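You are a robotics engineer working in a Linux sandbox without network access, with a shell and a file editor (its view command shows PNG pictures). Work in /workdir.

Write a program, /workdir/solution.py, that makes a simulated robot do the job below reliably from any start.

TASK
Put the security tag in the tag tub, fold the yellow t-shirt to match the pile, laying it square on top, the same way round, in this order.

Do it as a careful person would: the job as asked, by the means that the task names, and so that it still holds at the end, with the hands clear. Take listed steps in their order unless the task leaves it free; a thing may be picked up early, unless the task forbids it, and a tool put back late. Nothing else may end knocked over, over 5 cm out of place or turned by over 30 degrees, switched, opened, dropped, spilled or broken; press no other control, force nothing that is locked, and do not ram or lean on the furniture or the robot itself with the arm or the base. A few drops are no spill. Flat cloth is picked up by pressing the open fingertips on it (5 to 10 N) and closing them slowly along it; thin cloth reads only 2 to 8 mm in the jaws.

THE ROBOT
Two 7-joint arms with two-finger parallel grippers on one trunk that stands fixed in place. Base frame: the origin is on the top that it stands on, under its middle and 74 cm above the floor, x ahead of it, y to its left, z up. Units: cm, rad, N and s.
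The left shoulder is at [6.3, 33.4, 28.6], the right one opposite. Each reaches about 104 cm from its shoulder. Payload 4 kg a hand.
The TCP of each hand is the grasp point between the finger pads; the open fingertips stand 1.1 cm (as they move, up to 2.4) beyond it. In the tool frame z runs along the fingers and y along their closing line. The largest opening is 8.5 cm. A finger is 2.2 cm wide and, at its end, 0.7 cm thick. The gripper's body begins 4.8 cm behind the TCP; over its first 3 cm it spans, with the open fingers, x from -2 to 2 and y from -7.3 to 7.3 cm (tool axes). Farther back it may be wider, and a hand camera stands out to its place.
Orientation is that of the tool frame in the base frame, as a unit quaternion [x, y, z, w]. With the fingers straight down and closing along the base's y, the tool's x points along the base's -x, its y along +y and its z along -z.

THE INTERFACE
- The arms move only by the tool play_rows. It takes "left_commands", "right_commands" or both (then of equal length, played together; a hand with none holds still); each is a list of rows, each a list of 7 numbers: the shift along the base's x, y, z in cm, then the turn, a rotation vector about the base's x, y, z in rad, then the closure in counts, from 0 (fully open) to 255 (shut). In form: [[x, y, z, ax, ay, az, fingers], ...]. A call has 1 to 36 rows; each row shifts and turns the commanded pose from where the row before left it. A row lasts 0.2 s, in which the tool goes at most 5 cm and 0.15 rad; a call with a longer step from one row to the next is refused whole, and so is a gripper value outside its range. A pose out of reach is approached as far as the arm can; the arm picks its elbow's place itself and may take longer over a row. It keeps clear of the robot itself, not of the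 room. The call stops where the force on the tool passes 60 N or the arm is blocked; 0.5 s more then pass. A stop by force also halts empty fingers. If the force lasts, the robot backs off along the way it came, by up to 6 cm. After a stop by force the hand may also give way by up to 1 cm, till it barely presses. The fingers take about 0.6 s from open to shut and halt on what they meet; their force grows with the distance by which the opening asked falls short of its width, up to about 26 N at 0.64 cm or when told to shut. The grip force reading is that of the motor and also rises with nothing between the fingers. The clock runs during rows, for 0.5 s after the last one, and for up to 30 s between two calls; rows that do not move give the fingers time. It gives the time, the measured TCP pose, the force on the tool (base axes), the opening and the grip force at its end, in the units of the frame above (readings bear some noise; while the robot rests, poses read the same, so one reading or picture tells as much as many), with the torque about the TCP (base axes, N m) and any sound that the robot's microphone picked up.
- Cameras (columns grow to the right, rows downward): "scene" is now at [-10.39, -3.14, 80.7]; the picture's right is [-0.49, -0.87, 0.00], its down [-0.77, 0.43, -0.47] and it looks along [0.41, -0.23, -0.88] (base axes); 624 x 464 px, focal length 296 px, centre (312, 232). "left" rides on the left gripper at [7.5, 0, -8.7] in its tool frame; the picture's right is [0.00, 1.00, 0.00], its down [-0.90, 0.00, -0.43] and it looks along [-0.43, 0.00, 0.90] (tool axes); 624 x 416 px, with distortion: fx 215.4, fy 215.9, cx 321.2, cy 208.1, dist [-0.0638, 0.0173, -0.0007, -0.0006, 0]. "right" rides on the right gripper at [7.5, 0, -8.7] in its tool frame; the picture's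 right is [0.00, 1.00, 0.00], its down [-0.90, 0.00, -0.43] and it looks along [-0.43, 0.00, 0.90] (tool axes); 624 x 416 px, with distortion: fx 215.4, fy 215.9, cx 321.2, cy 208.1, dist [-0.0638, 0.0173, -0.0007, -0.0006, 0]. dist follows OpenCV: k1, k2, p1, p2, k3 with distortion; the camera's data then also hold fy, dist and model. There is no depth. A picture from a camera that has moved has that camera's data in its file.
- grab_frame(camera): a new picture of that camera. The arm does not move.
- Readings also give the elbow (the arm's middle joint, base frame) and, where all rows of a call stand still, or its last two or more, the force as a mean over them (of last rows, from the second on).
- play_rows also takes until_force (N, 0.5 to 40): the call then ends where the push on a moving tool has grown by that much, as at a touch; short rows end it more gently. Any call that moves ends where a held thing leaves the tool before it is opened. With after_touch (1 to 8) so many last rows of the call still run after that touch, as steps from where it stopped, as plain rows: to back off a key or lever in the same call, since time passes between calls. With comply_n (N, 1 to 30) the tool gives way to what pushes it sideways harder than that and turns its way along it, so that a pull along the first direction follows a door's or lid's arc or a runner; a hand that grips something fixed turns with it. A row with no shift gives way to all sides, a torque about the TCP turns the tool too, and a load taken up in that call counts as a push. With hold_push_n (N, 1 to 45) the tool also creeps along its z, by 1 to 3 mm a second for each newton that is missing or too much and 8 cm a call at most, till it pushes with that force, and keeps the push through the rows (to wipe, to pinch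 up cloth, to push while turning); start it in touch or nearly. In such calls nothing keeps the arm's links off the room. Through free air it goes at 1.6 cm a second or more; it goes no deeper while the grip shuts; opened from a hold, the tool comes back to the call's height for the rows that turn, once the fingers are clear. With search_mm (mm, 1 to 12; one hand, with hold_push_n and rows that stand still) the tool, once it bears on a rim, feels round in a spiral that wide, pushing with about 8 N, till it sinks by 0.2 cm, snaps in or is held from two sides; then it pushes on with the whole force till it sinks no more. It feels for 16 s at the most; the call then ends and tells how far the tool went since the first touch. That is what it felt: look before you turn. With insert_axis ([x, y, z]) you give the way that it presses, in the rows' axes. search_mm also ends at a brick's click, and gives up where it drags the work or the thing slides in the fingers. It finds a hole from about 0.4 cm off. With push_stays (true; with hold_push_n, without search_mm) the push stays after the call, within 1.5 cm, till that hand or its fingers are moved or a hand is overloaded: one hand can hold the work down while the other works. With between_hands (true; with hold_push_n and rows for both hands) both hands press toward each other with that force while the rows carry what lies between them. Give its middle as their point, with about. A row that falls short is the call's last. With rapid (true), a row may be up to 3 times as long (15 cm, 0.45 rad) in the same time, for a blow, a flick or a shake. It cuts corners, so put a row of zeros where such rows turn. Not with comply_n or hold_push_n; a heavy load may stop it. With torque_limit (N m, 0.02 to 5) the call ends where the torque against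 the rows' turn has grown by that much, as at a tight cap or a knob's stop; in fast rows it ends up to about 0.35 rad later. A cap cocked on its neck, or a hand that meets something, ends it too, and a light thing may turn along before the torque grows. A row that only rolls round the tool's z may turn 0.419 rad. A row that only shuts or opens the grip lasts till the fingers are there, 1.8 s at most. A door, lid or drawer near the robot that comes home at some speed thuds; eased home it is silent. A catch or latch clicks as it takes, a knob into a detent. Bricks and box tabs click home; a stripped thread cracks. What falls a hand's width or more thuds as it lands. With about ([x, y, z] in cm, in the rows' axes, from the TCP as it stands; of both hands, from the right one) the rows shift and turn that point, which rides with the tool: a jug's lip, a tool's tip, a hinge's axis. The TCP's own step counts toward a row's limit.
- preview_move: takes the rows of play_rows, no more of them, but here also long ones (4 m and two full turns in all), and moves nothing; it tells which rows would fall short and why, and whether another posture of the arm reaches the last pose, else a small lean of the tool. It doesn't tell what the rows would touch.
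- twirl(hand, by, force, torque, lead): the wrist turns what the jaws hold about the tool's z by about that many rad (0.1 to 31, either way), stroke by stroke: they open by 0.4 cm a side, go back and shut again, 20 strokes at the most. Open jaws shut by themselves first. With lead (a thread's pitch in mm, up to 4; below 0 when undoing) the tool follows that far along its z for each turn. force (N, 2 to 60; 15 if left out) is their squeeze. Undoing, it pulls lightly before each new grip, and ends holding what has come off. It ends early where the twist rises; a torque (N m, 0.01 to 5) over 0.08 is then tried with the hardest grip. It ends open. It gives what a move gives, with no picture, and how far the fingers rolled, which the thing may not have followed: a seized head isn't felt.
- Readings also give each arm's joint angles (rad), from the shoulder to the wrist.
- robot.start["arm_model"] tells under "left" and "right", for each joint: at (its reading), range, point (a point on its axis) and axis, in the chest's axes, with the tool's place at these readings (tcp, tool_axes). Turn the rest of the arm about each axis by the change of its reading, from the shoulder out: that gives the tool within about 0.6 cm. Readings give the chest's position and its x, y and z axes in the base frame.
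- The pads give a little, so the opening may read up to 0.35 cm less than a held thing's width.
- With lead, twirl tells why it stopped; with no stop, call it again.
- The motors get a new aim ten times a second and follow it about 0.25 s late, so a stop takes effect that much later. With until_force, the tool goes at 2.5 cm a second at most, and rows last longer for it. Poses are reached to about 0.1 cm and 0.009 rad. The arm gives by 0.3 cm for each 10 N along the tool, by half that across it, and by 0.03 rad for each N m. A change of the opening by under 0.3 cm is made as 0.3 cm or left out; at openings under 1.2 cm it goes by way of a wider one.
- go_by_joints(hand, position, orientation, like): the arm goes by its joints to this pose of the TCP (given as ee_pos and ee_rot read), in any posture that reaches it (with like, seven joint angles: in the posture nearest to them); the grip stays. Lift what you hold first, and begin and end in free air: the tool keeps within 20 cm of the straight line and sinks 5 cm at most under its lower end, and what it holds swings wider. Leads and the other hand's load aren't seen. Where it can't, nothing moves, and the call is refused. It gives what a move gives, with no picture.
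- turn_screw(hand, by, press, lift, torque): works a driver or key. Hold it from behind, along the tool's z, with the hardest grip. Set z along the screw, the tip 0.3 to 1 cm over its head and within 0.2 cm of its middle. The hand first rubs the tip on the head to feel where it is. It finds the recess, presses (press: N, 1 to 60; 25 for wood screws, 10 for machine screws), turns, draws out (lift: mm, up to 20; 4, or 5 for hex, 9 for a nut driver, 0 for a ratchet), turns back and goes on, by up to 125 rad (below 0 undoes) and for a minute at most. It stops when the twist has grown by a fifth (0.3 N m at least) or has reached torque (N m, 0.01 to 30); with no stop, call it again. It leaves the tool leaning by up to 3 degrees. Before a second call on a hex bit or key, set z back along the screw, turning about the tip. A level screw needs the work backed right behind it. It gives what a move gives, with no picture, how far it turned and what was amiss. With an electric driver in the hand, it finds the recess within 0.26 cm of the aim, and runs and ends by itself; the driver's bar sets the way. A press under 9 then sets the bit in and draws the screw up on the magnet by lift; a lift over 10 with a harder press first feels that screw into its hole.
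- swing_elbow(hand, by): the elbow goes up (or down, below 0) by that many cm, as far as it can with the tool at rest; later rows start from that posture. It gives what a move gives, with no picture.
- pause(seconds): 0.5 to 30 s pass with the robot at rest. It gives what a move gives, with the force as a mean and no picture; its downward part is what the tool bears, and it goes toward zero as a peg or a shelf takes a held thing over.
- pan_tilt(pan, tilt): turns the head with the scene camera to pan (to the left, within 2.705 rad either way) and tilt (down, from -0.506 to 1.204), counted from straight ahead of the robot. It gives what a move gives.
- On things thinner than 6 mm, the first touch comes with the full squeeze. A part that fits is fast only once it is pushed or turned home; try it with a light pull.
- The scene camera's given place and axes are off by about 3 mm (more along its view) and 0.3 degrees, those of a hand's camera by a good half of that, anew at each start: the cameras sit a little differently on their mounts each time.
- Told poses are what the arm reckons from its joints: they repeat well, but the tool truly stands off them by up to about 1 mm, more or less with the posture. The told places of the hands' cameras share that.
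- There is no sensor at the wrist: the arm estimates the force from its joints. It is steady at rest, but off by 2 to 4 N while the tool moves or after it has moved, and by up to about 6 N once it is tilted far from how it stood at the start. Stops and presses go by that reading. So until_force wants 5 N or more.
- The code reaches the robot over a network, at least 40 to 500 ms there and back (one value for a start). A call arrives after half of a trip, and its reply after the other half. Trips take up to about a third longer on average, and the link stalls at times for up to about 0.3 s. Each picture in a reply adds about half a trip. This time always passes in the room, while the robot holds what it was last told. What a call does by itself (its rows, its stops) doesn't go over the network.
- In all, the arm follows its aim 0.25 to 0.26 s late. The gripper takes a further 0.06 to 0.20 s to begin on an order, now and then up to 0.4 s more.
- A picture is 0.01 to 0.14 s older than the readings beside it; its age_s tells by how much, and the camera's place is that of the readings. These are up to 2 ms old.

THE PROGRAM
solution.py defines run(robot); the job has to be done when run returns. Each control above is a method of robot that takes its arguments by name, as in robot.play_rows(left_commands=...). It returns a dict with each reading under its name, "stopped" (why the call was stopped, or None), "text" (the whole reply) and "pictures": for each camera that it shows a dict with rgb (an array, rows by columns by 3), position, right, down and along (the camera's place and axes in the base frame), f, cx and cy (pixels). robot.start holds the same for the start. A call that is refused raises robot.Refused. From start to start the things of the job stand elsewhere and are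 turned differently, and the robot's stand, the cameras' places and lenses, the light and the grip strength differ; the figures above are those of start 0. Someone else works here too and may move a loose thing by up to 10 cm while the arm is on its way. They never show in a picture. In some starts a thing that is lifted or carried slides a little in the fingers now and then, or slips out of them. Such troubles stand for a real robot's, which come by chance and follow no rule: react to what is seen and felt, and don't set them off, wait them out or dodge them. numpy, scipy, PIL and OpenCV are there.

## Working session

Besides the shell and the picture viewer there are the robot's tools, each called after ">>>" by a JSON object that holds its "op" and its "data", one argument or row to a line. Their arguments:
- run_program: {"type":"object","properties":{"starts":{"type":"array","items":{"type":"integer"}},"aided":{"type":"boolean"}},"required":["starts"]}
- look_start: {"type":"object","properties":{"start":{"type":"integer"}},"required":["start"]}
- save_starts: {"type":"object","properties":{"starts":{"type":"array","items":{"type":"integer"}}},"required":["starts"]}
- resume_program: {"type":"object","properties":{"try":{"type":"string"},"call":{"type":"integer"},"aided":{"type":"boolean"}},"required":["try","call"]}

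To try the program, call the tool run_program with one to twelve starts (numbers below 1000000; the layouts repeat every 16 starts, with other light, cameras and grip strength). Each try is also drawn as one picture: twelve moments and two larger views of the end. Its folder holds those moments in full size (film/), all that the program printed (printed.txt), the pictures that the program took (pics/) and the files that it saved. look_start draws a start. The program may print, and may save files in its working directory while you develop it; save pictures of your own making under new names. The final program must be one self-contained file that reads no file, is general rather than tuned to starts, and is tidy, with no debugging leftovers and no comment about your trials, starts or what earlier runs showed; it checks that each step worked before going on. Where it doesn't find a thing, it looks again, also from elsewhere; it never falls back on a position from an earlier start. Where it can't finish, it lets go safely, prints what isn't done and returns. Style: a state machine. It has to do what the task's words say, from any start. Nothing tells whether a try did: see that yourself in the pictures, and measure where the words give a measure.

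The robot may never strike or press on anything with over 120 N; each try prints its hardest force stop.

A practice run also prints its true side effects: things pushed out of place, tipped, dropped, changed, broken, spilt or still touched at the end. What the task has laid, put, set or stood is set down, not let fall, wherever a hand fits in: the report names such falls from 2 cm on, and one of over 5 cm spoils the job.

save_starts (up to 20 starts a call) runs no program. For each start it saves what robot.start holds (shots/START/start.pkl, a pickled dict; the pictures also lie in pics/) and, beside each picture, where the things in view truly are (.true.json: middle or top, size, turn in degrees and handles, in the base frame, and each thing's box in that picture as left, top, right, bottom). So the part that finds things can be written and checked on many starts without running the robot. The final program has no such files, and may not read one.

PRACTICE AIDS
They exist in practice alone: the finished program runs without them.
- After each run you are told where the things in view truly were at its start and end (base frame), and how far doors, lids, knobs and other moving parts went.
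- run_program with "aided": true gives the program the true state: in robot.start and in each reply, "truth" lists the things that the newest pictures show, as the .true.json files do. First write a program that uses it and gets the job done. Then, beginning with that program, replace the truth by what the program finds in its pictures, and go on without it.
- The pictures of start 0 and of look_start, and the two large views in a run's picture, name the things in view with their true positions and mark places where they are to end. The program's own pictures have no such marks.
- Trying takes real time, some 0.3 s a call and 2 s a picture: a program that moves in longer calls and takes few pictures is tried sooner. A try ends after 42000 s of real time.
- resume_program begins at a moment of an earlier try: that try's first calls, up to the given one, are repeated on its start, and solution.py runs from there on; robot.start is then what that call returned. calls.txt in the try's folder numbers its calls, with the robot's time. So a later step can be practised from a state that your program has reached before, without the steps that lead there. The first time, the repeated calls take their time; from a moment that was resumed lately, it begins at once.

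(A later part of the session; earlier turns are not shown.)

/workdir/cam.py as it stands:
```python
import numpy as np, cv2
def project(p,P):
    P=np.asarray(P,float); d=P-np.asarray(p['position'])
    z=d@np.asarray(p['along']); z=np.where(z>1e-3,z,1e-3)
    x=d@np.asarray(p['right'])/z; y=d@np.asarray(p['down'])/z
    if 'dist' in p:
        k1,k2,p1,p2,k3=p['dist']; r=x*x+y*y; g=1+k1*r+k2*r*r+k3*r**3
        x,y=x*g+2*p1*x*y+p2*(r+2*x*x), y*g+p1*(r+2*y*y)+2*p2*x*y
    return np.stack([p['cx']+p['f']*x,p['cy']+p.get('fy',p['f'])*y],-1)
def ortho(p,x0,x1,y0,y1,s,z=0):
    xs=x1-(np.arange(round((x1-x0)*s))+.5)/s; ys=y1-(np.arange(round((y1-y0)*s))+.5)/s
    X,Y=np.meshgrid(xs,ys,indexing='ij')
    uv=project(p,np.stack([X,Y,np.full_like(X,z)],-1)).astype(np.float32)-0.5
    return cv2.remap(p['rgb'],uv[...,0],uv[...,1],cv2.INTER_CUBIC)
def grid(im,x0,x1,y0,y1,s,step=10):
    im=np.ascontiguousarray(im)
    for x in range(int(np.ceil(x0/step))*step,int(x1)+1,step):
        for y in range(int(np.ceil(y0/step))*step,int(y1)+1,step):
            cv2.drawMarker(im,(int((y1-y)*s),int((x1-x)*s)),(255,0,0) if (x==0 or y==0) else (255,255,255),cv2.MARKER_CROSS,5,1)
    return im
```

>>> {"op": "run_program", "data": {
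  "starts": [0,1,2,4,5,7,9,11,12,13,14,15],
  "aided": true
}}

```text
start 0: the program ran to its end; ended at 243 s after 86 calls; force stops 0; side effects: none; picture: runs/017_start0/film.png
truly, at the start (base frame, cm): security tag middle [39.6, -46.8, 1.1], turned 13.0 degrees; tag tub top [27.6, -39.1, 0.4], turned 2.0 degrees; yellow t-shirt middle [16.6, -12.3, 2.8], its own corners (two of the hem, then the upper outer ends) [[12.3, -5.8, 0.2], [20.6, -10.8, 0.1], [9.4, -17.2, 0.1], [11.8, -13.2, 3.6]], the middle of its top edge [12.6, -14.2, 2.9], 22% lying open; tag tub middle [27.6, -39.1, 2.5], turned 2.0 degrees
truly, at the end (base frame, cm): security tag middle [27.3, -39.0, 1.5], turned 2.0 degrees; tag tub top [27.6, -39.1, 0.4], turned 2.0 degrees; yellow t-shirt middle [30.1, 25.7, 7.8], its own corners (two of the hem, then the upper outer ends) [[22.4, 25.6, 7.8], [26.2, 23.5, 7.3], [27.1, 25.0, 6.4], [26.0, 29.3, 7.9]], the middle of its top edge [17.5, 26.5, 6.4], 28% lying open; tag tub middle [27.6, -39.1, 2.5], turned 2.0 degrees; folded yellow t-shirt middle [27.1, 25.6, 5.2], turned 85.0 degrees; folded yellow t-shirt middle [26.8, 26.6, 3.1], turned 86.0 degrees

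start 1: the program ran to its end; ended at 263 s after 101 calls; force stops 0; side effects: kid pile was pushed out of place; picture: runs/017_start1/film.png
truly, at the start (base frame, cm): security tag middle [22.1, -16.5, 1.1], turned 68.0 degrees; tag tub top [22.4, -28.5, 0.4], turned 173.0 degrees; yellow t-shirt middle [19.4, 19.7, 2.8], its own corners (two of the hem, then the upper outer ends) [[16.0, 26.7, 0.2], [23.6, 20.7, 0.1], [11.6, 15.8, 0.1], [14.5, 19.4, 3.7]], the middle of its top edge [15.2, 18.3, 2.9], 22% lying open; tag tub middle [22.4, -28.5, 2.5], turned 173.0 degrees
truly, at the end (base frame, cm): security tag middle [22.4, -28.5, 1.5], turned 82.0 degrees; tag tub top [22.4, -28.5, 0.4], turned 173.0 degrees; yellow t-shirt middle [35.5, 34.1, 6.8], its own corners (two of the hem, then the upper outer ends) [[36.8, 39.5, 7.3], [41.4, 27.8, 3.0], [29.5, 30.4, 6.3], [29.6, 38.6, 7.4]], the middle of its top edge [20.6, 37.1, 6.4], 33% lying open; folded yellow t-shirt middle [30.8, 34.2, 5.2], turned 75.0 degrees; folded yellow t-shirt middle [30.7, 35.2, 3.1], turned 77.0 degrees; folded yellow t-shirt middle [29.8, 35.0, 1.0], turned 75.0 degrees; tag tub middle [22.4, -28.5, 2.5], turned 173.0 degrees

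start 2: the program ran to its end; ended at 226 s after 90 calls; force stops 0; side effects: kid pile was pushed out of place; picture: runs/017_start2/film.png
truly, at the start (base frame, cm): security tag middle [2.0, 23.0, 1.1], turned -79.0 degrees; tag tub top [19.3, 26.7, 0.4], turned 119.0 degrees; yellow t-shirt middle [26.5, -10.7, 2.8], its own corners (two of the hem, then the upper outer ends) [[30.4, -17.5, 0.2], [22.5, -12.1, 0.1], [34.0, -6.3, 0.1], [31.5, -10.1, 3.6]], the middle of its top edge [30.6, -9.1, 2.9], 22% lying open; tag tub middle [19.3, 26.7, 2.5], turned 119.0 degrees
truly, at the end (base frame, cm): security tag middle [19.1, 25.7, 1.5], turned -87.0 degrees; tag tub top [19.3, 27.6, 0.4], turned 119.0 degrees; yellow t-shirt middle [28.3, -30.3, 7.2], its own corners (two of the hem, then the upper outer ends) [[24.3, -34.2, 8.3], [19.7, -22.5, 3.9], [34.6, -28.4, 7.0], [34.4, -36.3, 7.2]], the middle of its top edge [42.0, -34.8, 5.0], 30% lying open; folded yellow t-shirt middle [30.6, -30.9, 5.2], turned -102.0 degrees; folded yellow t-shirt middle [30.8, -32.1, 3.1], turned -101.0 degrees; folded yellow t-shirt middle [31.2, -31.9, 1.0], turned -102.0 degrees

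start 4: the program ran to its end; ended at 242 s after 98 calls; force stops 0; side effects: kid pile was pushed out of place; picture: runs/017_start4/film.png
truly, at the start (base frame, cm): security tag middle [0.9, 10.7, 1.1], turned 146.0 degrees; tag tub top [19.9, 19.1, 0.4], turned -90.0 degrees; yellow t-shirt middle [18.9, -13.1, 2.8], its own corners (two of the hem, then the upper outer ends) [[24.8, -18.1, 0.2], [15.5, -15.8, 0.1], [24.4, -6.4, 0.1], [23.3, -10.9, 3.6]], the middle of its top edge [22.2, -10.2, 2.9], 22% lying open; tag tub middle [19.9, 19.1, 2.5], turned -90.0 degrees
truly, at the end (base frame, cm): security tag middle [20.0, 19.1, 1.5], turned -46.0 degrees; tag tub top [19.7, 19.1, 0.4], turned -90.0 degrees; yellow t-shirt middle [27.1, -40.3, 7.7], its own corners (two of the hem, then the upper outer ends) [[35.0, -37.2, 7.5], [33.0, -41.3, 6.9], [30.2, -38.8, 6.4], [29.2, -45.0, 8.1]], the middle of its top edge [39.1, -38.9, 6.4], 28% lying open; folded yellow t-shirt middle [28.5, -39.9, 5.2], turned -87.0 degrees; folded yellow t-shirt middle [29.2, -40.0, 3.1], turned -85.0 degrees; folded yellow t-shirt middle [29.3, -39.7, 1.0], turned -85.0 degrees

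start 5: the program ran to its end; ended at 251 s after 99 calls; force stops 0; side effects: kid pile was pushed out of place; picture: runs/017_start5/film.png
truly, at the start (base frame, cm): security tag middle [26.2, -15.5, 1.1], turned 156.0 degrees; tag tub top [10.1, -19.1, 0.4], turned 90.0 degrees; yellow t-shirt middle [17.9, 14.1, 2.8], its own corners (two of the hem, then the upper outer ends) [[11.0, 17.6, 0.2], [20.6, 17.5, 0.1], [14.2, 6.3, 0.1], [14.2, 10.9, 3.7]], the middle of its top edge [15.4, 10.4, 2.9], 22% lying open; tag tub middle [10.1, -19.1, 2.5], turned 90.0 degrees
truly, at the end (base frame, cm): security tag middle [9.9, -18.9, 1.5], turned 179.0 degrees; tag tub top [10.1, -19.1, 0.4], turned 90.0 degrees; yellow t-shirt middle [33.5, 41.0, 7.3], its own corners (two of the hem, then the upper outer ends) [[37.2, 41.9, 7.2], [41.0, 35.4, 5.0], [25.3, 38.5, 6.3], [27.5, 46.2, 7.8]], the middle of its top edge [18.0, 40.8, 6.4], 32% lying open; folded yellow t-shirt middle [29.7, 39.1, 5.2], turned 82.0 degrees; folded yellow t-shirt middle [29.5, 40.3, 3.1], turned 83.0 degrees; folded yellow t-shirt middle [28.7, 40.2, 1.0], turned 81.0 degrees

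start 7: the program ran to its end; ended at 249 s after 99 calls; force stops 0; side effects: none; picture: runs/017_start7/film.png
truly, at the start (base frame, cm): security tag middle [30.9, -24.5, 1.1], turned 162.0 degrees; tag tub top [15.1, -19.1, 0.4], turned 90.0 degrees; yellow t-shirt middle [21.7, 7.5, 2.8], its own corners (two of the hem, then the upper outer ends) [[15.4, 12.0, 0.2], [24.9, 10.4, 0.1], [16.8, 0.3, 0.1], [17.5, 4.9, 3.7]], the middle of its top edge [18.7, 4.3, 2.9], 22% lying open
truly, at the end (base frame, cm): security tag middle [14.8, -19.1, 1.5], turned 90.0 degrees; tag tub top [15.1, -19.1, 0.4], turned 90.0 degrees; yellow t-shirt middle [26.3, 63.5, 7.6], its own corners (two of the hem, then the upper outer ends) [[19.7, 61.6, 7.7], [23.1, 60.5, 7.3], [24.6, 59.4, 6.3], [20.3, 67.2, 7.3]], the middle of its top edge [13.6, 60.7, 6.4], 29% lying open; folded yellow t-shirt middle [23.4, 62.9, 5.2], turned 100.0 degrees; folded yellow t-shirt middle [22.8, 62.8, 3.1], turned 101.0 degrees; folded yellow t-shirt middle [22.5, 62.7, 1.0], turned 102.0 degrees

start 9: the program ran to its end; ended at 233 s after 97 calls; force stops 0; side effects: kid pile was pushed out of place; picture: runs/017_start9/film.png
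truly, at the start (base frame, cm): security tag middle [4.2, 21.3, 1.1], turned -131.0 degrees; tag tub top [19.9, 19.1, 0.4], turned -90.0 degrees; yellow t-shirt middle [13.7, -13.4, 2.8], its own corners (two of the hem, then the upper outer ends) [[18.9, -19.2, 0.2], [10.0, -15.5, 0.1], [20.1, -7.4, 0.1], [18.4, -11.7, 3.6]], the middle of its top edge [17.4, -10.9, 2.9], 22% lying open; tag tub middle [19.9, 19.1, 2.5], turned -90.0 degrees
truly, at the end (base frame, cm): security tag middle [20.6, 19.2, 1.5], turned -43.0 degrees; tag tub top [19.9, 19.1, 0.4], turned -90.0 degrees; yellow t-shirt middle [25.6, -42.5, 7.8], its own corners (two of the hem, then the upper outer ends) [[22.1, -46.8, 8.1], [17.7, -38.1, 6.4], [28.3, -38.1, 6.4], [33.6, -43.0, 7.1]], the middle of its top edge [39.1, -39.8, 6.4], 27% lying open; folded yellow t-shirt middle [28.8, -41.0, 5.2], turned -71.0 degrees; folded yellow t-shirt middle [29.4, -41.5, 3.1], turned -70.0 degrees; folded yellow t-shirt middle [29.5, -41.1, 1.0], turned -70.0 degrees

start 11: the program ran to its end; ended at 233 s after 96 calls; force stops 0; side effects: kid pile was pushed out of place; picture: runs/017_start11/film.png
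truly, at the start (base frame, cm): security tag middle [3.1, 19.9, 1.1], turned -150.0 degrees; tag tub top [19.9, 19.1, 0.4], turned -90.0 degrees; yellow t-shirt middle [21.3, -10.3, 2.8], its own corners (two of the hem, then the upper outer ends) [[27.8, -14.5, 0.2], [18.3, -13.3, 0.1], [26.0, -2.9, 0.1], [25.4, -7.5, 3.7]], the middle of its top edge [24.2, -6.9, 2.9], 22% lying open; tag tub middle [19.9, 19.1, 2.5], turned -90.0 degrees
truly, at the end (base frame, cm): security tag middle [19.8, 19.0, 1.5], turned -43.0 degrees; tag tub top [19.9, 19.1, 0.4], turned -90.0 degrees; yellow t-shirt middle [27.6, -39.1, 7.1], its own corners (two of the hem, then the upper outer ends) [[26.4, -39.6, 8.5], [18.4, -34.8, 6.1], [31.7, -35.0, 7.1], [38.1, -42.8, 7.6]], the middle of its top edge [41.3, -43.2, 3.8], 32% lying open; folded yellow t-shirt middle [29.1, -39.0, 5.2], turned -93.0 degrees; folded yellow t-shirt middle [29.4, -39.7, 3.1], turned -92.0 degrees; folded yellow t-shirt middle [28.5, -39.4, 1.0], turned -92.0 degrees

start 12: the program ran to its end; ended at 216 s after 86 calls; force stops 0; side effects: none; picture: runs/017_start12/film.png
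truly, at the start (base frame, cm): security tag middle [33.0, -29.1, 1.1], turned 70.0 degrees; tag tub top [22.8, -21.4, 0.4], turned 9.0 degrees; yellow t-shirt middle [23.5, 4.7, 2.8], its own corners (two of the hem, then the upper outer ends) [[16.8, 8.5, 0.2], [26.4, 7.8, 0.1], [19.3, -3.0, 0.1], [19.6, 1.6, 3.7]], the middle of its top edge [20.8, 1.1, 2.9], 22% lying open
truly, at the end (base frame, cm): security tag middle [22.8, -21.3, 1.5], turned 98.0 degrees; tag tub top [22.7, -21.2, 0.4], turned 10.0 degrees; yellow t-shirt middle [27.8, 59.9, 7.7], its own corners (two of the hem, then the upper outer ends) [[20.1, 56.8, 6.7], [23.3, 58.0, 7.2], [27.0, 56.1, 6.4], [21.1, 63.0, 8.0]], the middle of its top edge [15.2, 58.2, 6.4], 28% lying open; folded yellow t-shirt middle [26.2, 58.8, 5.2], turned 99.0 degrees; folded yellow t-shirt middle [25.6, 58.7, 3.1], turned 100.0 degrees; folded yellow t-shirt middle [25.2, 58.6, 1.0], turned 100.0 degrees

start 13: the program ran to its end; ended at 239 s after 100 calls; force stops 0; side effects: kid pile was pushed out of place; picture: runs/017_start13/film.png
truly, at the start (base frame, cm): security tag middle [31.8, -20.4, 1.1], turned -60.0 degrees; tag tub top [10.1, -19.1, 0.4], turned 90.0 degrees; yellow t-shirt middle [19.6, 8.5, 2.8], its own corners (two of the hem, then the upper outer ends) [[12.6, 11.9, 0.2], [22.3, 11.9, 0.1], [15.9, 0.6, 0.1], [15.9, 5.2, 3.6]], the middle of its top edge [17.2, 4.8, 2.9], 22% lying open
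truly, at the end (base frame, cm): security tag middle [10.0, -19.4, 1.5], turned -136.0 degrees; tag tub top [10.1, -19.1, 0.4], turned 90.0 degrees; yellow t-shirt middle [35.1, 40.1, 7.5], its own corners (two of the hem, then the upper outer ends) [[35.7, 42.9, 6.9], [36.1, 33.7, 6.4], [29.8, 40.1, 6.3], [30.9, 47.5, 6.9]], the middle of its top edge [22.1, 47.5, 6.4], 29% lying open; folded yellow t-shirt middle [31.2, 40.6, 5.2], turned 61.0 degrees; folded yellow t-shirt middle [31.4, 40.8, 3.1], turned 62.0 degrees; folded yellow t-shirt middle [31.1, 40.6, 1.0], turned 61.0 degrees

start 14: the program ran to its end; ended at 250 s after 91 calls; force stops 0; side effects: kid pile was pushed out of place; picture: runs/017_start14/film.png
truly, at the start (base frame, cm): security tag middle [12.3, 15.7, 1.1], turned 179.0 degrees; tag tub top [24.9, 24.1, 0.4], turned -90.0 degrees; yellow t-shirt middle [19.3, -6.1, 2.8], its own corners (two of the hem, then the upper outer ends) [[24.4, -12.0, 0.2], [15.6, -8.1, 0.1], [25.8, -0.3, 0.1], [24.1, -4.5, 3.6]], the middle of its top edge [23.1, -3.7, 2.9], 22% lying open; tag tub middle [24.9, 24.1, 2.5], turned -90.0 degrees
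truly, at the end (base frame, cm): security tag middle [24.9, 23.8, 1.5], turned -90.0 degrees; tag tub top [24.9, 24.2, 0.4], turned -90.0 degrees; yellow t-shirt middle [24.2, -35.1, 7.8], its own corners (two of the hem, then the upper outer ends) [[30.7, -33.6, 7.9], [27.6, -34.3, 7.4], [26.2, -33.7, 6.3], [28.1, -38.8, 7.3]], the middle of its top edge [37.3, -34.1, 6.4], 26% lying open; folded yellow t-shirt middle [26.0, -34.6, 5.2], turned -76.0 degrees; folded yellow t-shirt middle [26.6, -34.9, 3.1], turned -75.0 degrees; folded yellow t-shirt middle [27.1, -34.4, 1.0], turned -76.0 degrees

start 15: the program ran to its end; ended at 253 s after 100 calls; force stops 0; side effects: kid pile was pushed out of place; picture: runs/017_start15/film.png
truly, at the start (base frame, cm): security tag middle [39.4, -14.6, 1.1], turned -66.0 degrees; tag tub top [28.0, -18.5, 0.4], turned -168.0 degrees; yellow t-shirt middle [18.4, 10.8, 2.8], its own corners (two of the hem, then the upper outer ends) [[13.7, 17.0, 0.2], [22.3, 12.6, 0.1], [11.6, 5.5, 0.1], [13.6, 9.6, 3.7]], the middle of its top edge [14.5, 8.6, 2.9], 22% lying open; tag tub middle [28.0, -18.5, 2.5], turned -168.0 degrees
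truly, at the end (base frame, cm): security tag middle [27.8, -18.5, 1.5], turned -80.0 degrees; tag tub top [28.0, -18.5, 0.4], turned -168.0 degrees; yellow t-shirt middle [34.4, 44.3, 8.0], its own corners (two of the hem, then the upper outer ends) [[28.7, 46.1, 8.0], [29.6, 40.8, 6.8], [33.7, 43.1, 6.6], [30.4, 50.4, 7.0]], the middle of its top edge [22.3, 49.7, 6.4], 25% lying open; folded yellow t-shirt middle [32.2, 44.5, 5.2], turned 71.0 degrees; folded yellow t-shirt middle [32.2, 45.3, 3.1], turned 72.0 degrees; folded yellow t-shirt middle [32.0, 45.0, 1.0], turned 72.0 degrees
```

```bash
cd /workdir; cat stage.py; ls runs/017_start7/*.pkl | xargs -n1 basename | tr '\n' ' '; for s in 0 1 2 4 5 7 9 11 12 13 14 15; do echo "--- $s"; awk '/^== /{st=$2} /TEXT|REFUSED|CRASH|GIVEN|going by|not clearly|^[a-z_]*: /{print st": "$0}' runs/017_start$s/log.txt | grep -v "changed by as much\|TEXT None left joints allow\|TEXT None right joints allow" | cut -c1-150 | head -4; done
```

```text
# usage: stage.py run state nth [cols size half z] [starts...] : ortho crops centred on the shirt, collar up
import sys,pickle,glob,numpy as np,cv2
from cam import *
def tile(f,size,half,z,centre=None):
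    p=pickle.load(open(f,'rb')); T=[t for t in (p.get('truth') or []) if 'own_corners' in t]
    p=dict(p); p['position']=np.array(p['position'])+[*p.get('shift',(0,0)),0]
    c=centre if centre is not None else np.array(T[0]['centre'][:2]) if T else np.array([28,0.])
    s=size/2/half; x0,x1,y0,y1=c[0]-half,c[0]+half,c[1]-half,c[1]+half
    im=cv2.resize(ortho(p,x0,x1,y0,y1,s,z),(size,size))[:,:,::-1].copy()
    for k in range(int(np.ceil(x0/5)),int(x1/5)+1):
        for l in range(int(np.ceil(y0/5)),int(y1/5)+1): cv2.circle(im,(int((y1-l*5)*s),int((x1-k*5)*s)),1,(255,255,255),-1)
    for t in T:
        for i,q in enumerate(t['own_corners']+[t['neck']]):
            q=(int((y1-q[1])*s),int((x1-q[0])*s)); cv2.circle(im,q,2,(255,0,0),-1); cv2.putText(im,str(i),q,0,.45,(255,0,0),1)
    cv2.putText(im,f.split('/')[-2][4:]+' '+f.split('/')[-1][:-4],(4,14),0,0.45,(0,0,255),1)
    return im
def sheet(ims,cols):
    while len(ims)%cols: ims.append(ims[0]*0)
    cv2.imwrite('/workdir/v/m.png',np.vstack([np.hstack(ims[i:i+cols]) for i in range(0,len(ims),cols)]))
if __name__=='__main__':
    run,spec=sys.argv[1],sys.argv[2].split(','); cols,size,half,z=map(float,sys.argv[3:7])
    dirs=[f'runs/{run}_start{s}' for s in sys.argv[7:]] or sorted(glob.glob(f'runs/{run}_*'),key=lambda d:int(d.split('start')[1]))
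    ims=[]
    for d in dirs:
        for sp in spec:
            st,n=sp.split(':'); fs=sorted(glob.glob(f'{d}/p*_{st}.pkl'))
            try: f=fs[int(n)]
            except IndexError: ims.append(np.zeros((int(size),int(size),3),np.uint8)); continue
            c=None
            if st in ('inspect','return_pile'): c=pickle.load(open(f,'rb'))['pile'][0]
            ims.append(tile(f,int(size),half,z,c))
    sheet(ims,int(cols))
p003_survey.pkl p005_take_tag.pkl p009_place_tag.pkl p013_check_tag.pkl p015_plan_lane.pkl p017_plan_lane.pkl p019_take_sleeve.pkl p024_take_other_sleeve.pkl p031_take_hem.pkl p036_lay_flat.pkl p040_take_waist.pkl p047_fetch_pile.pkl p050_fetch_pile.pkl p057_fetch_pile.pkl p059_take_side.pkl p064_lay_on_pile.pkl p066_lay_on_pile.pkl p068_lay_on_pile.pkl p074_inspect.pkl p076_inspect.pkl p078_return_pile.pkl p085_return_pile.pkl p087_return_pile.pkl p089_return_pile.pkl p093_return_pile.pkl p095_return_pile.pkl p097_return_pile.pkl --- 0
take_side: halved: length 24.0 middle -0.5 tail 3.0
--- 1
take_side: halved: length 24.2 middle -0.8 tail 3.4
return_pile: return_pile: the pile is not clearly to be seen
return_pile: return_pile: the pile is not clearly to be seen
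return_pile: GIVEN UP return_pile
--- 2
take_side: halved: length 25.4 middle 0.4 tail 3.4
return_pile: return_pile: the pile is not clearly to be seen
return_pile: return_pile: the pile is not clearly to be seen
return_pile: GIVEN UP return_pile
--- 4
take_side: halved: length 23.2 middle -0.1 tail 3.0
return_pile: return_pile: the pile is not clearly to be seen
return_pile: return_pile: the pile is not clearly to be seen
return_pile: GIVEN UP return_pile
--- 5
take_side: halved: length 23.4 middle 0.6 tail 3.6
return_pile: return_pile: the pile is not clearly to be seen
return_pile: return_pile: the pile is not clearly to be seen
return_pile: GIVEN UP return_pile
--- 7
take_side: halved: length 23.8 middle 0.3 tail 3.6
return_pile: return_pile: the pile is not clearly to be seen
return_pile: return_pile: the pile is not clearly to be seen
return_pile: GIVEN UP return_pile
--- 9
take_side: halved: length 23.4 middle 0.3 tail 6.2
return_pile: return_pile: the pile is not clearly to be seen
return_pile: return_pile: the pile is not clearly to be seen
return_pile: GIVEN UP return_pile
--- 11
take_side: halved: length 25.8 middle -0.5 tail 1.4
return_pile: return_pile: the pile is not clearly to be seen
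return_pile: return_pile: the pile is not clearly to be seen
return_pile: GIVEN UP return_pile
--- 12
take_side: halved: length 23.6 middle -0.1 tail 2.6
--- 13
take_other_sleeve:       TEXT None left hand out of reach, approached as far as the arm can: row 14 (row 14: joint 6 at its end (1 is at the shoulder)
take_side: halved: length 24.6 middle -0.1 tail 3.6
return_pile: return_pile: the pile is not clearly to be seen
return_pile: return_pile: the pile is not clearly to be seen
--- 14
take_side: halved: length 23.4 middle 0.0 tail 3.4
return_pile: return_pile: the pile is not clearly to be seen
return_pile: return_pile: the pile is not clearly to be seen
return_pile: GIVEN UP return_pile
--- 15
take_side: halved: length 24.2 middle -0.5 tail 3.2
return_pile: return_pile: the pile is not clearly to be seen
return_pile: return_pile: the pile is not clearly to be seen
return_pile: GIVEN UP return_pile
```

```bash
cd /workdir; python stage.py 017 inspect:0 4 380 19 8.5
```

```text
(no output)
```

View /workdir/v/m.png

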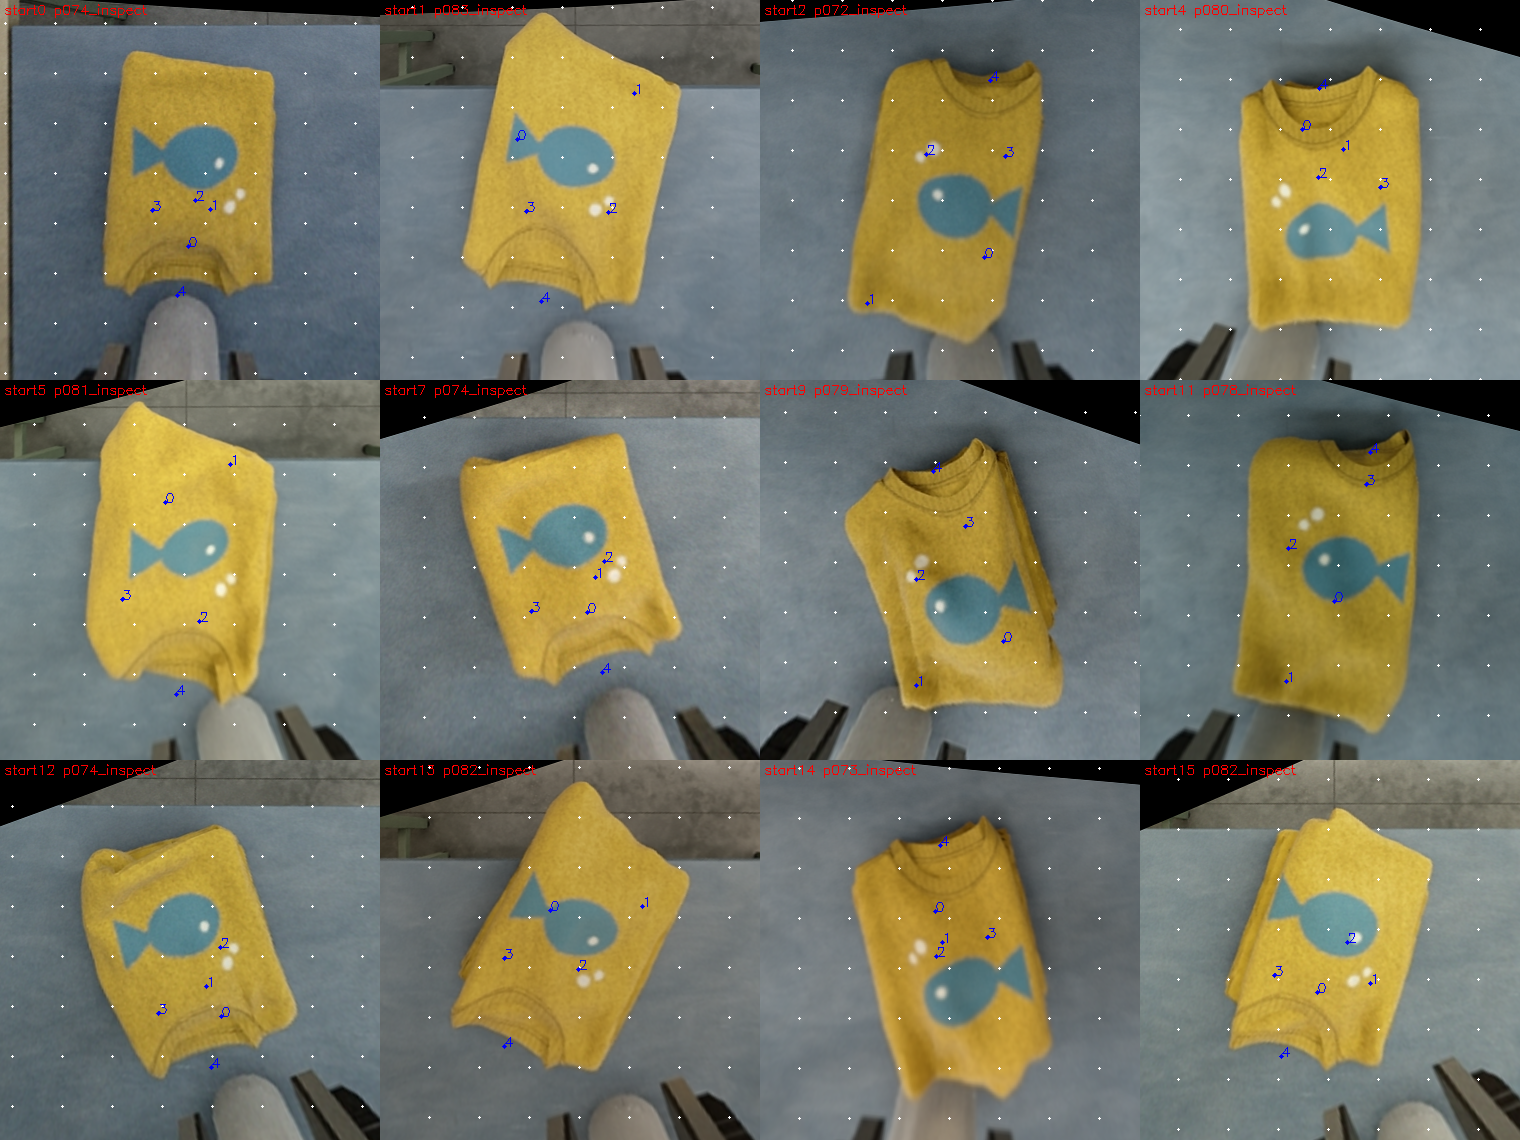

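```bash
cd /workdir; for s in 0 1 2 4 5 7 9 11 12 13 14 15; do echo "--- $s"; sed -n '/== take_waist/,/== inspect/p' runs/017_start$s/log.txt | awk '/^== /{st=$2} /shirt hem/{last=$0} /^== (lay_halved|fetch_pile|lay_on_pile)/{print st, last}' | sed -e 's/, /,/g' -e 's/  */ /g' | cut -c1-170 | sed -n 2,2p;  sed -n '/== take_side/,/== inspect/p' runs/017_start$s/log.txt | grep " n13" | head -2 | sed -e 's/ q\[[^]]*\]//g' -e 's/real=[0-9]* //' | cut -c1-130 | head -1; done; python stage.py 017 take_side:0 4 380 25 0.8
```

```text
--- 0
fetch_pile shirt hem [[24.7,-18.8,0.2],[25.2,12.4,0.1]] slv [[30.6,19.3,1.2],[29.5,-21.3,0.1]] neck [19.0,-1.2,0.2] top 2.8 open 0.57
#61 t=179.1   l [22.5,-11.2,0.5] 180 [10,0] F2 w0.4 n13 r [39.7,-11.1,0.5] 180 [-3,0] F7 w0.63 n13
--- 1
fetch_pile shirt hem [[24.0,-16.0,0.3],[25.0,15.4,1.2]] slv [[27.1,22.8,0.8],[22.3,-14.9,2.8]] neck [16.6,1.0,0.2] top 3.1 open 0.54
#70 t=198.9   l [20.8,-8.8,0.4] 180 [10,0] F4 w0.61 n13 r [38.1,-8.6,0.5] 180 [-3,0] F5 w0.65 n13
--- 2
fetch_pile shirt hem [[39.3,16.1,0.1],[37.9,-10.5,0.2]] slv [[44.3,-14.9,2.0],[45.2,15.1,1.1]] neck [49.8,-0.3,0.8] top 3.9 open 0.52
#59 t=164.3   l [45.6,10.6,0.3] 180 [-3,0] F3 w0.43 n13 r [27.7,10.5,0.5] 180 [10,0] F5 w0.76 n13
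--- 4
fetch_pile shirt hem [[44.5,7.3,0.2],[39.3,-18.9,0.2]] slv [[38.6,-27.2,0.9],[35.3,12.2,0.1]] neck [48.1,-6.2,0.2] top 3.7 open 0.53
#68 t=194.5   l [44.5,1.7,0.5] 180 [-3,0] F7 w0.62 n13 r [27.6,1.7,0.6] 180 [10,0] F4 w0.7 n13
--- 5
fetch_pile shirt hem [[27.2,-10.2,0.2],[27.6,21.5,0.5]] slv [[26.2,22.6,0.1],[25.3,-15.0,0.8]] neck [18.0,6.4,0.3] top 3.5 open 0.52
#69 t=195.6   l [22.9,-2.6,0.4] 180 [10,0] F2 w0.43 n13 r [39.6,-2.6,0.5] 180 [-3,0] F8 w0.41 n13
--- 7
fetch_pile shirt hem [[27.1,-10.0,0.3],[27.5,22.1,0.2]] slv [[27.9,28.9,0.4],[29.2,-16.9,0.7]] neck [20.0,6.7,0.2] top 3.2 open 0.57
#62 t=178.2   l [24.7,-2.5,0.4] 180 [10,0] F1 w0.55 n13 r [41.1,-2.6,0.6] 180 [-3,0] F5 w1.2 n13
--- 9
fetch_pile shirt hem [[38.3,9.1,0.2],[38.7,-20.1,0.1]] slv [[37.6,-24.1,1.0],[39.9,12.9,0.4]] neck [47.8,-6.1,0.3] top 4.4 open 0.48
#66 t=181.3   l [42.4,1.8,0.5] 180 [-3,0] F4 w0.41 n13 r [27.6,2.0,0.6] 180 [10,0] F7 w0.65 n13
--- 11
fetch_pile shirt hem [[35.0,8.8,0.2],[33.4,-21.6,0.1]] slv [[39.0,-25.3,1.0],[45.9,14.7,0.4]] neck [48.2,-9.6,0.2] top 3.6 open 0.6
#66 t=184.4   l [46.4,2.2,0.3] 180 [-3,0] F3 w0.49 n13 r [27.0,2.3,0.5] 180 [10,0] F8 w0.73 n13
--- 12
fetch_pile shirt hem [[26.0,-8.9,0.2],[28.8,22.5,0.2]] slv [[29.6,29.0,0.3],[28.5,-11.4,0.1]] neck [20.9,7.7,0.6] top 3.1 open 0.54
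#61 t=160.2   l [23.9,-1.8,0.4] 180 [10,0] F8 w0.55 n13 r [41.0,-1.8,0.5] 180 [-3,0] F5 w0.47 n13
--- 13
fetch_pile shirt hem [[25.4,-10.4,0.2],[25.8,21.8,0.2]] slv [[26.0,29.9,0.2],[26.1,-16.7,0.1]] neck [17.3,6.7,0.2] top 2.5 open 0.59
#68 t=180.6   l [22.1,-2.8,0.4] 180 [10,0] F3 w0.41 n13 r [39.6,-3.0,0.5] 180 [-3,0] F3 w0.59 n13
--- 14
fetch_pile shirt hem [[40.8,12.9,0.1],[40.8,-16.2,0.2]] slv [[39.6,-18.6,2.3],[41.8,16.2,3.0]] neck [48.4,-3.0,0.2] top 3.9 open 0.51
#59 t=180.2   l [44.0,6.9,0.4] 180 [-3,0] F5 w0.64 n13 r [27.4,7.1,0.6] 180 [10,0] F4 w0.68 n13
--- 15
fetch_pile shirt hem [[27.2,-6.2,0.2],[28.4,23.6,0.2]] slv [[31.8,32.1,0.3],[29.0,-7.4,0.1]] neck [20.3,11.5,0.2] top 3.7 open 0.55
#68 t=190.4   l [24.7,0.9,0.5] 180 [10,0] F1 w0.45 n13 r [41.8,0.8,0.4] 180 [-3,0] F4 w0.68 n13
```

View /workdir/v/m.png

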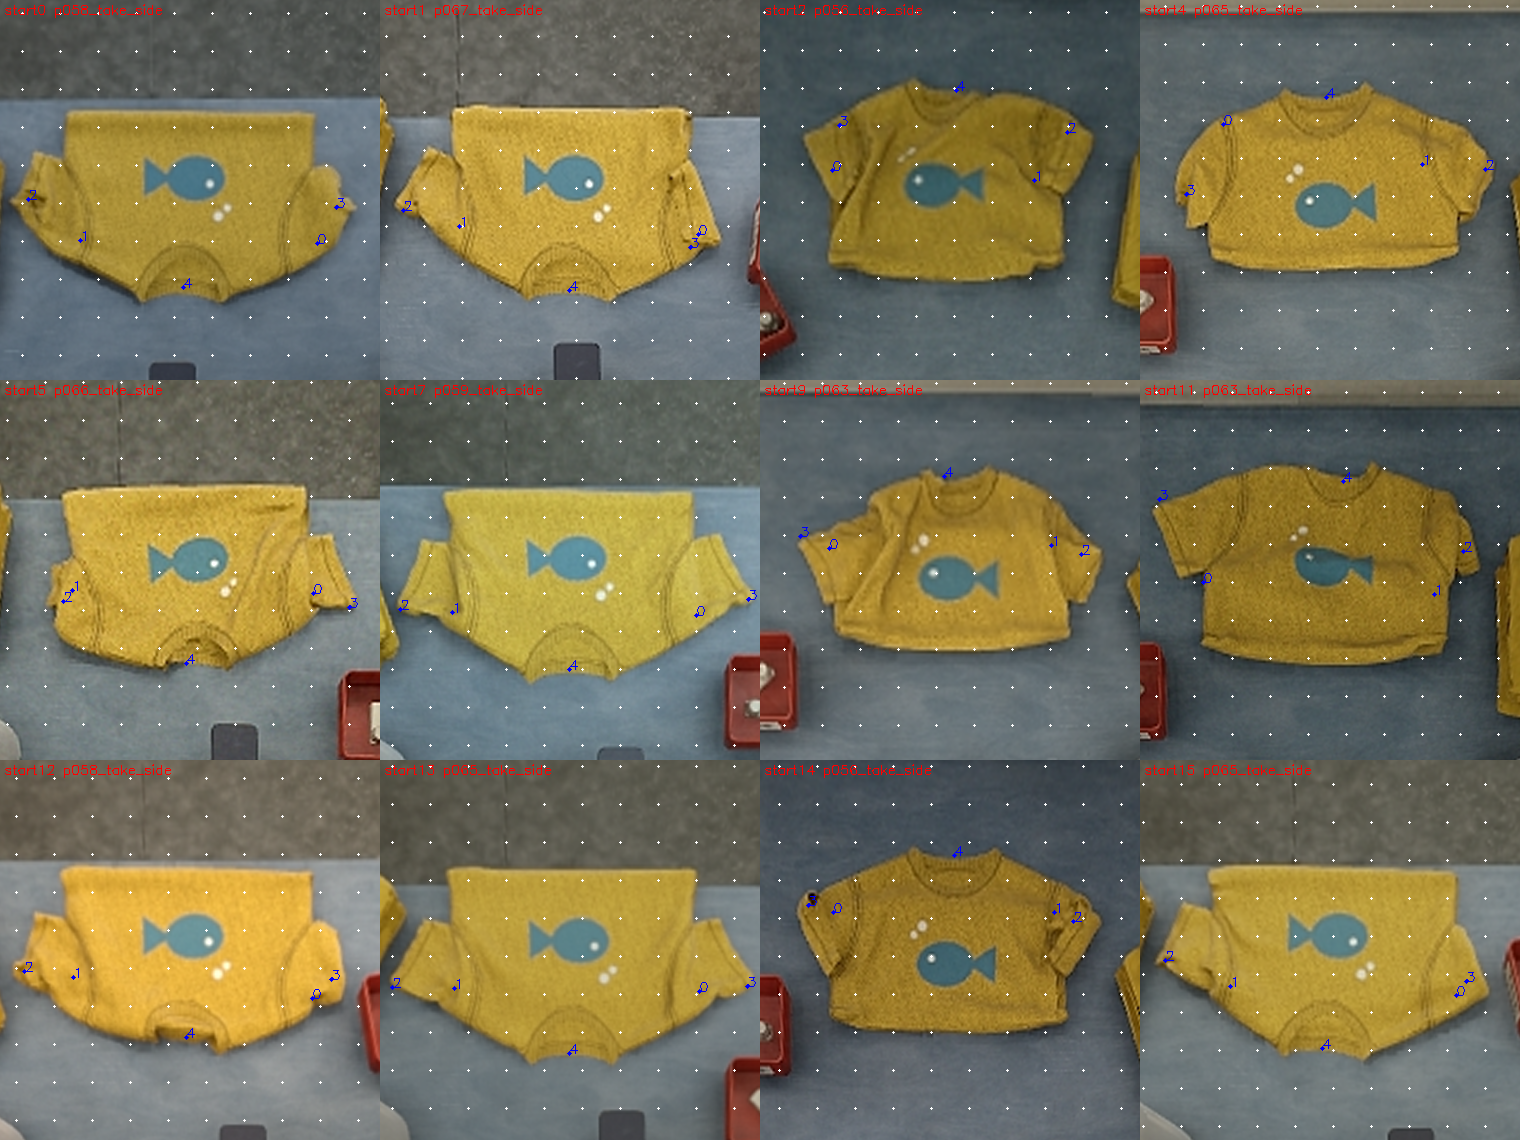

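```bash
cd /workdir; for s in 0 1 5 7 12 13 15 2 4 9 11 14; do echo "--- $s"; awk '/^== /{st=$2} /shirt hem/{last=$0} /^== take_waist/{print last}' runs/017_start$s/log.txt | sed -e 's/, /,/g' -e 's/  */ /g' | cut -c1-170 ;  sed -n '/== take_waist/,/== lay_halved/p' runs/017_start$s/log.txt | grep " n13" | sed -e 's/ q\[[^]]*\]//g' -e 's/real=[0-9]* //' | cut -c1-130 | head -1; done; python stage.py 017 take_waist:0 4 380 26 0.6
```

```text
--- 0
 shirt hem [[40.1,-17.4,0.2],[39.1,12.9,1.1]] slv [[32.0,16.0,0.2],[31.4,-18.8,0.1]] neck [43.2,-0.7,0.2] top 3.9 open 0.45
#49 t=143.3   l [22.4,13.5,0.4] 90 [0,2] F4 w0.49 n13 r [22.9,-16.2,0.4] 270 [0,-6] F8 w0.59 n13
--- 1
 shirt hem [[35.1,-14.9,0.2],[35.2,15.3,0.9]] slv [[25.5,20.1,0.1],[28.1,-19.5,0.1]] neck [36.2,2.0,0.2] top 3.8 open 0.47
#44 t=133.3   l [17.6,14.4,0.5] 90 [1,10] F9 w0.72 n13 r [18.2,-13.3,0.5] 270 [0,-6] F8 w0.55 n13
--- 5
 shirt hem [[34.6,-8.6,0.3],[34.6,22.0,0.2]] slv [[34.3,25.5,0.1],[29.0,-14.6,0.1]] neck [37.8,8.2,0.3] top 3.0 open 0.47
#42 t=124.3   l [19.0,22.6,0.8] 90 [0,24] F7 w0.76 n13 r [18.0,-5.9,0.4] 270 [0,0] F9 w0.68 n13
--- 7
 shirt hem [[39.5,-8.4,0.8],[39.6,22.5,0.8]] slv [[34.8,30.2,0.6],[31.8,-9.7,0.1]] neck [43.0,8.0,0.3] top 2.9 open 0.52
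#42 t=125.1   l [21.7,22.5,0.7] 90 [0,20] F9 w0.44 n13 r [21.6,-6.8,0.4] 270 [0,0] F6 w0.44 n13
--- 12
 shirt hem [[41.4,-8.3,0.2],[41.1,22.9,1.6]] slv [[31.8,26.5,0.6],[35.2,-13.8,0.2]] neck [43.9,7.5,0.8] top 3.1 open 0.5
#42 t=115.3   l [23.0,23.4,0.7] 90 [0,20] F12 w0.35 n13 r [22.7,-6.8,0.4] 270 [0,0] F7 w0.47 n13
--- 13
 shirt hem [[35.4,-9.1,0.2],[35.1,22.0,0.8]] slv [[29.1,30.0,0.4],[27.8,-13.8,0.1]] neck [38.2,8.5,0.2] top 3.2 open 0.49
#42 t=116.6   l [18.0,22.2,0.7] 90 [0,24] F9 w0.43 n13 r [17.9,-7.6,0.4] 270 [0,0] F5 w0.35 n13
--- 15
 shirt hem [[41.2,-5.3,0.2],[41.4,26.1,1.6]] slv [[31.6,28.5,1.1],[36.5,-7.0,0.1]] neck [44.6,12.0,0.4] top 3.8 open 0.47
#42 t=120.6   l [23.7,25.8,0.8] 90 [0,22] F5 w0.75 n13 r [23.8,-3.7,0.4] 270 [0,0] F7 w0.75 n13
--- 2
 shirt hem [[15.4,15.4,2.2],[17.4,-13.1,2.4]] slv [[44.3,-15.5,2.6],[43.4,15.6,1.6]] neck [46.9,-1.0,0.6] top 4.1 open 0.69
#40 t=119.3   l [26.5,14.4,0.2] 90 [0,0] F5 w0.36 n13 r [26.5,-12.2,0.3] 270 [0,0] F2 w0.32 n13
--- 4
 shirt hem [[16.2,8.0,1.3],[17.0,-21.6,2.4]] slv [[39.4,-28.1,0.9],[39.8,16.2,0.4]] neck [47.8,-6.2,0.2] top 3.4 open 0.82
#42 t=127.2   l [27.2,6.9,0.3] 90 [0,0] F5 w0.31 n13 r [27.1,-21.9,0.4] 270 [0,-8] F2 w0.27 n13
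--- 9
 shirt hem [[16.4,7.8,1.3],[16.8,-21.2,2.1]] slv [[36.4,-25.0,1.9],[37.7,13.6,0.6]] neck [47.5,-8.1,0.7] top 4.4 open 0.74
#40 t=120.1   l [26.7,3.9,0.4] 90 [0,0] F4 w0.65 n13 r [26.6,-22.2,0.4] 270 [0,-10] F2 w0.37 n13
--- 11
 shirt hem [[17.1,8.3,1.7],[17.3,-22.6,0.9]] slv [[36.8,-26.5,0.6],[41.0,8.2,0.1]] neck [41.9,-10.6,0.2] top 3.6 open 0.7
#40 t=119.8   l [23.7,6.3,0.3] 90 [0,0] F2 w0.32 n13 r [23.6,-22.4,0.5] 270 [0,-16] F4 w0.35 n13
--- 14
 shirt hem [[15.7,12.7,1.6],[16.2,-16.9,1.8]] slv [[39.8,-18.6,2.0],[43.2,12.6,2.6]] neck [48.4,-3.9,0.2] top 3.6 open 0.75
#40 t=133.1   l [26.5,10.4,0.3] 90 [0,0] F5 w0.33 n13 r [26.3,-16.7,0.3] 270 [0,0] F3 w0.44 n13
```

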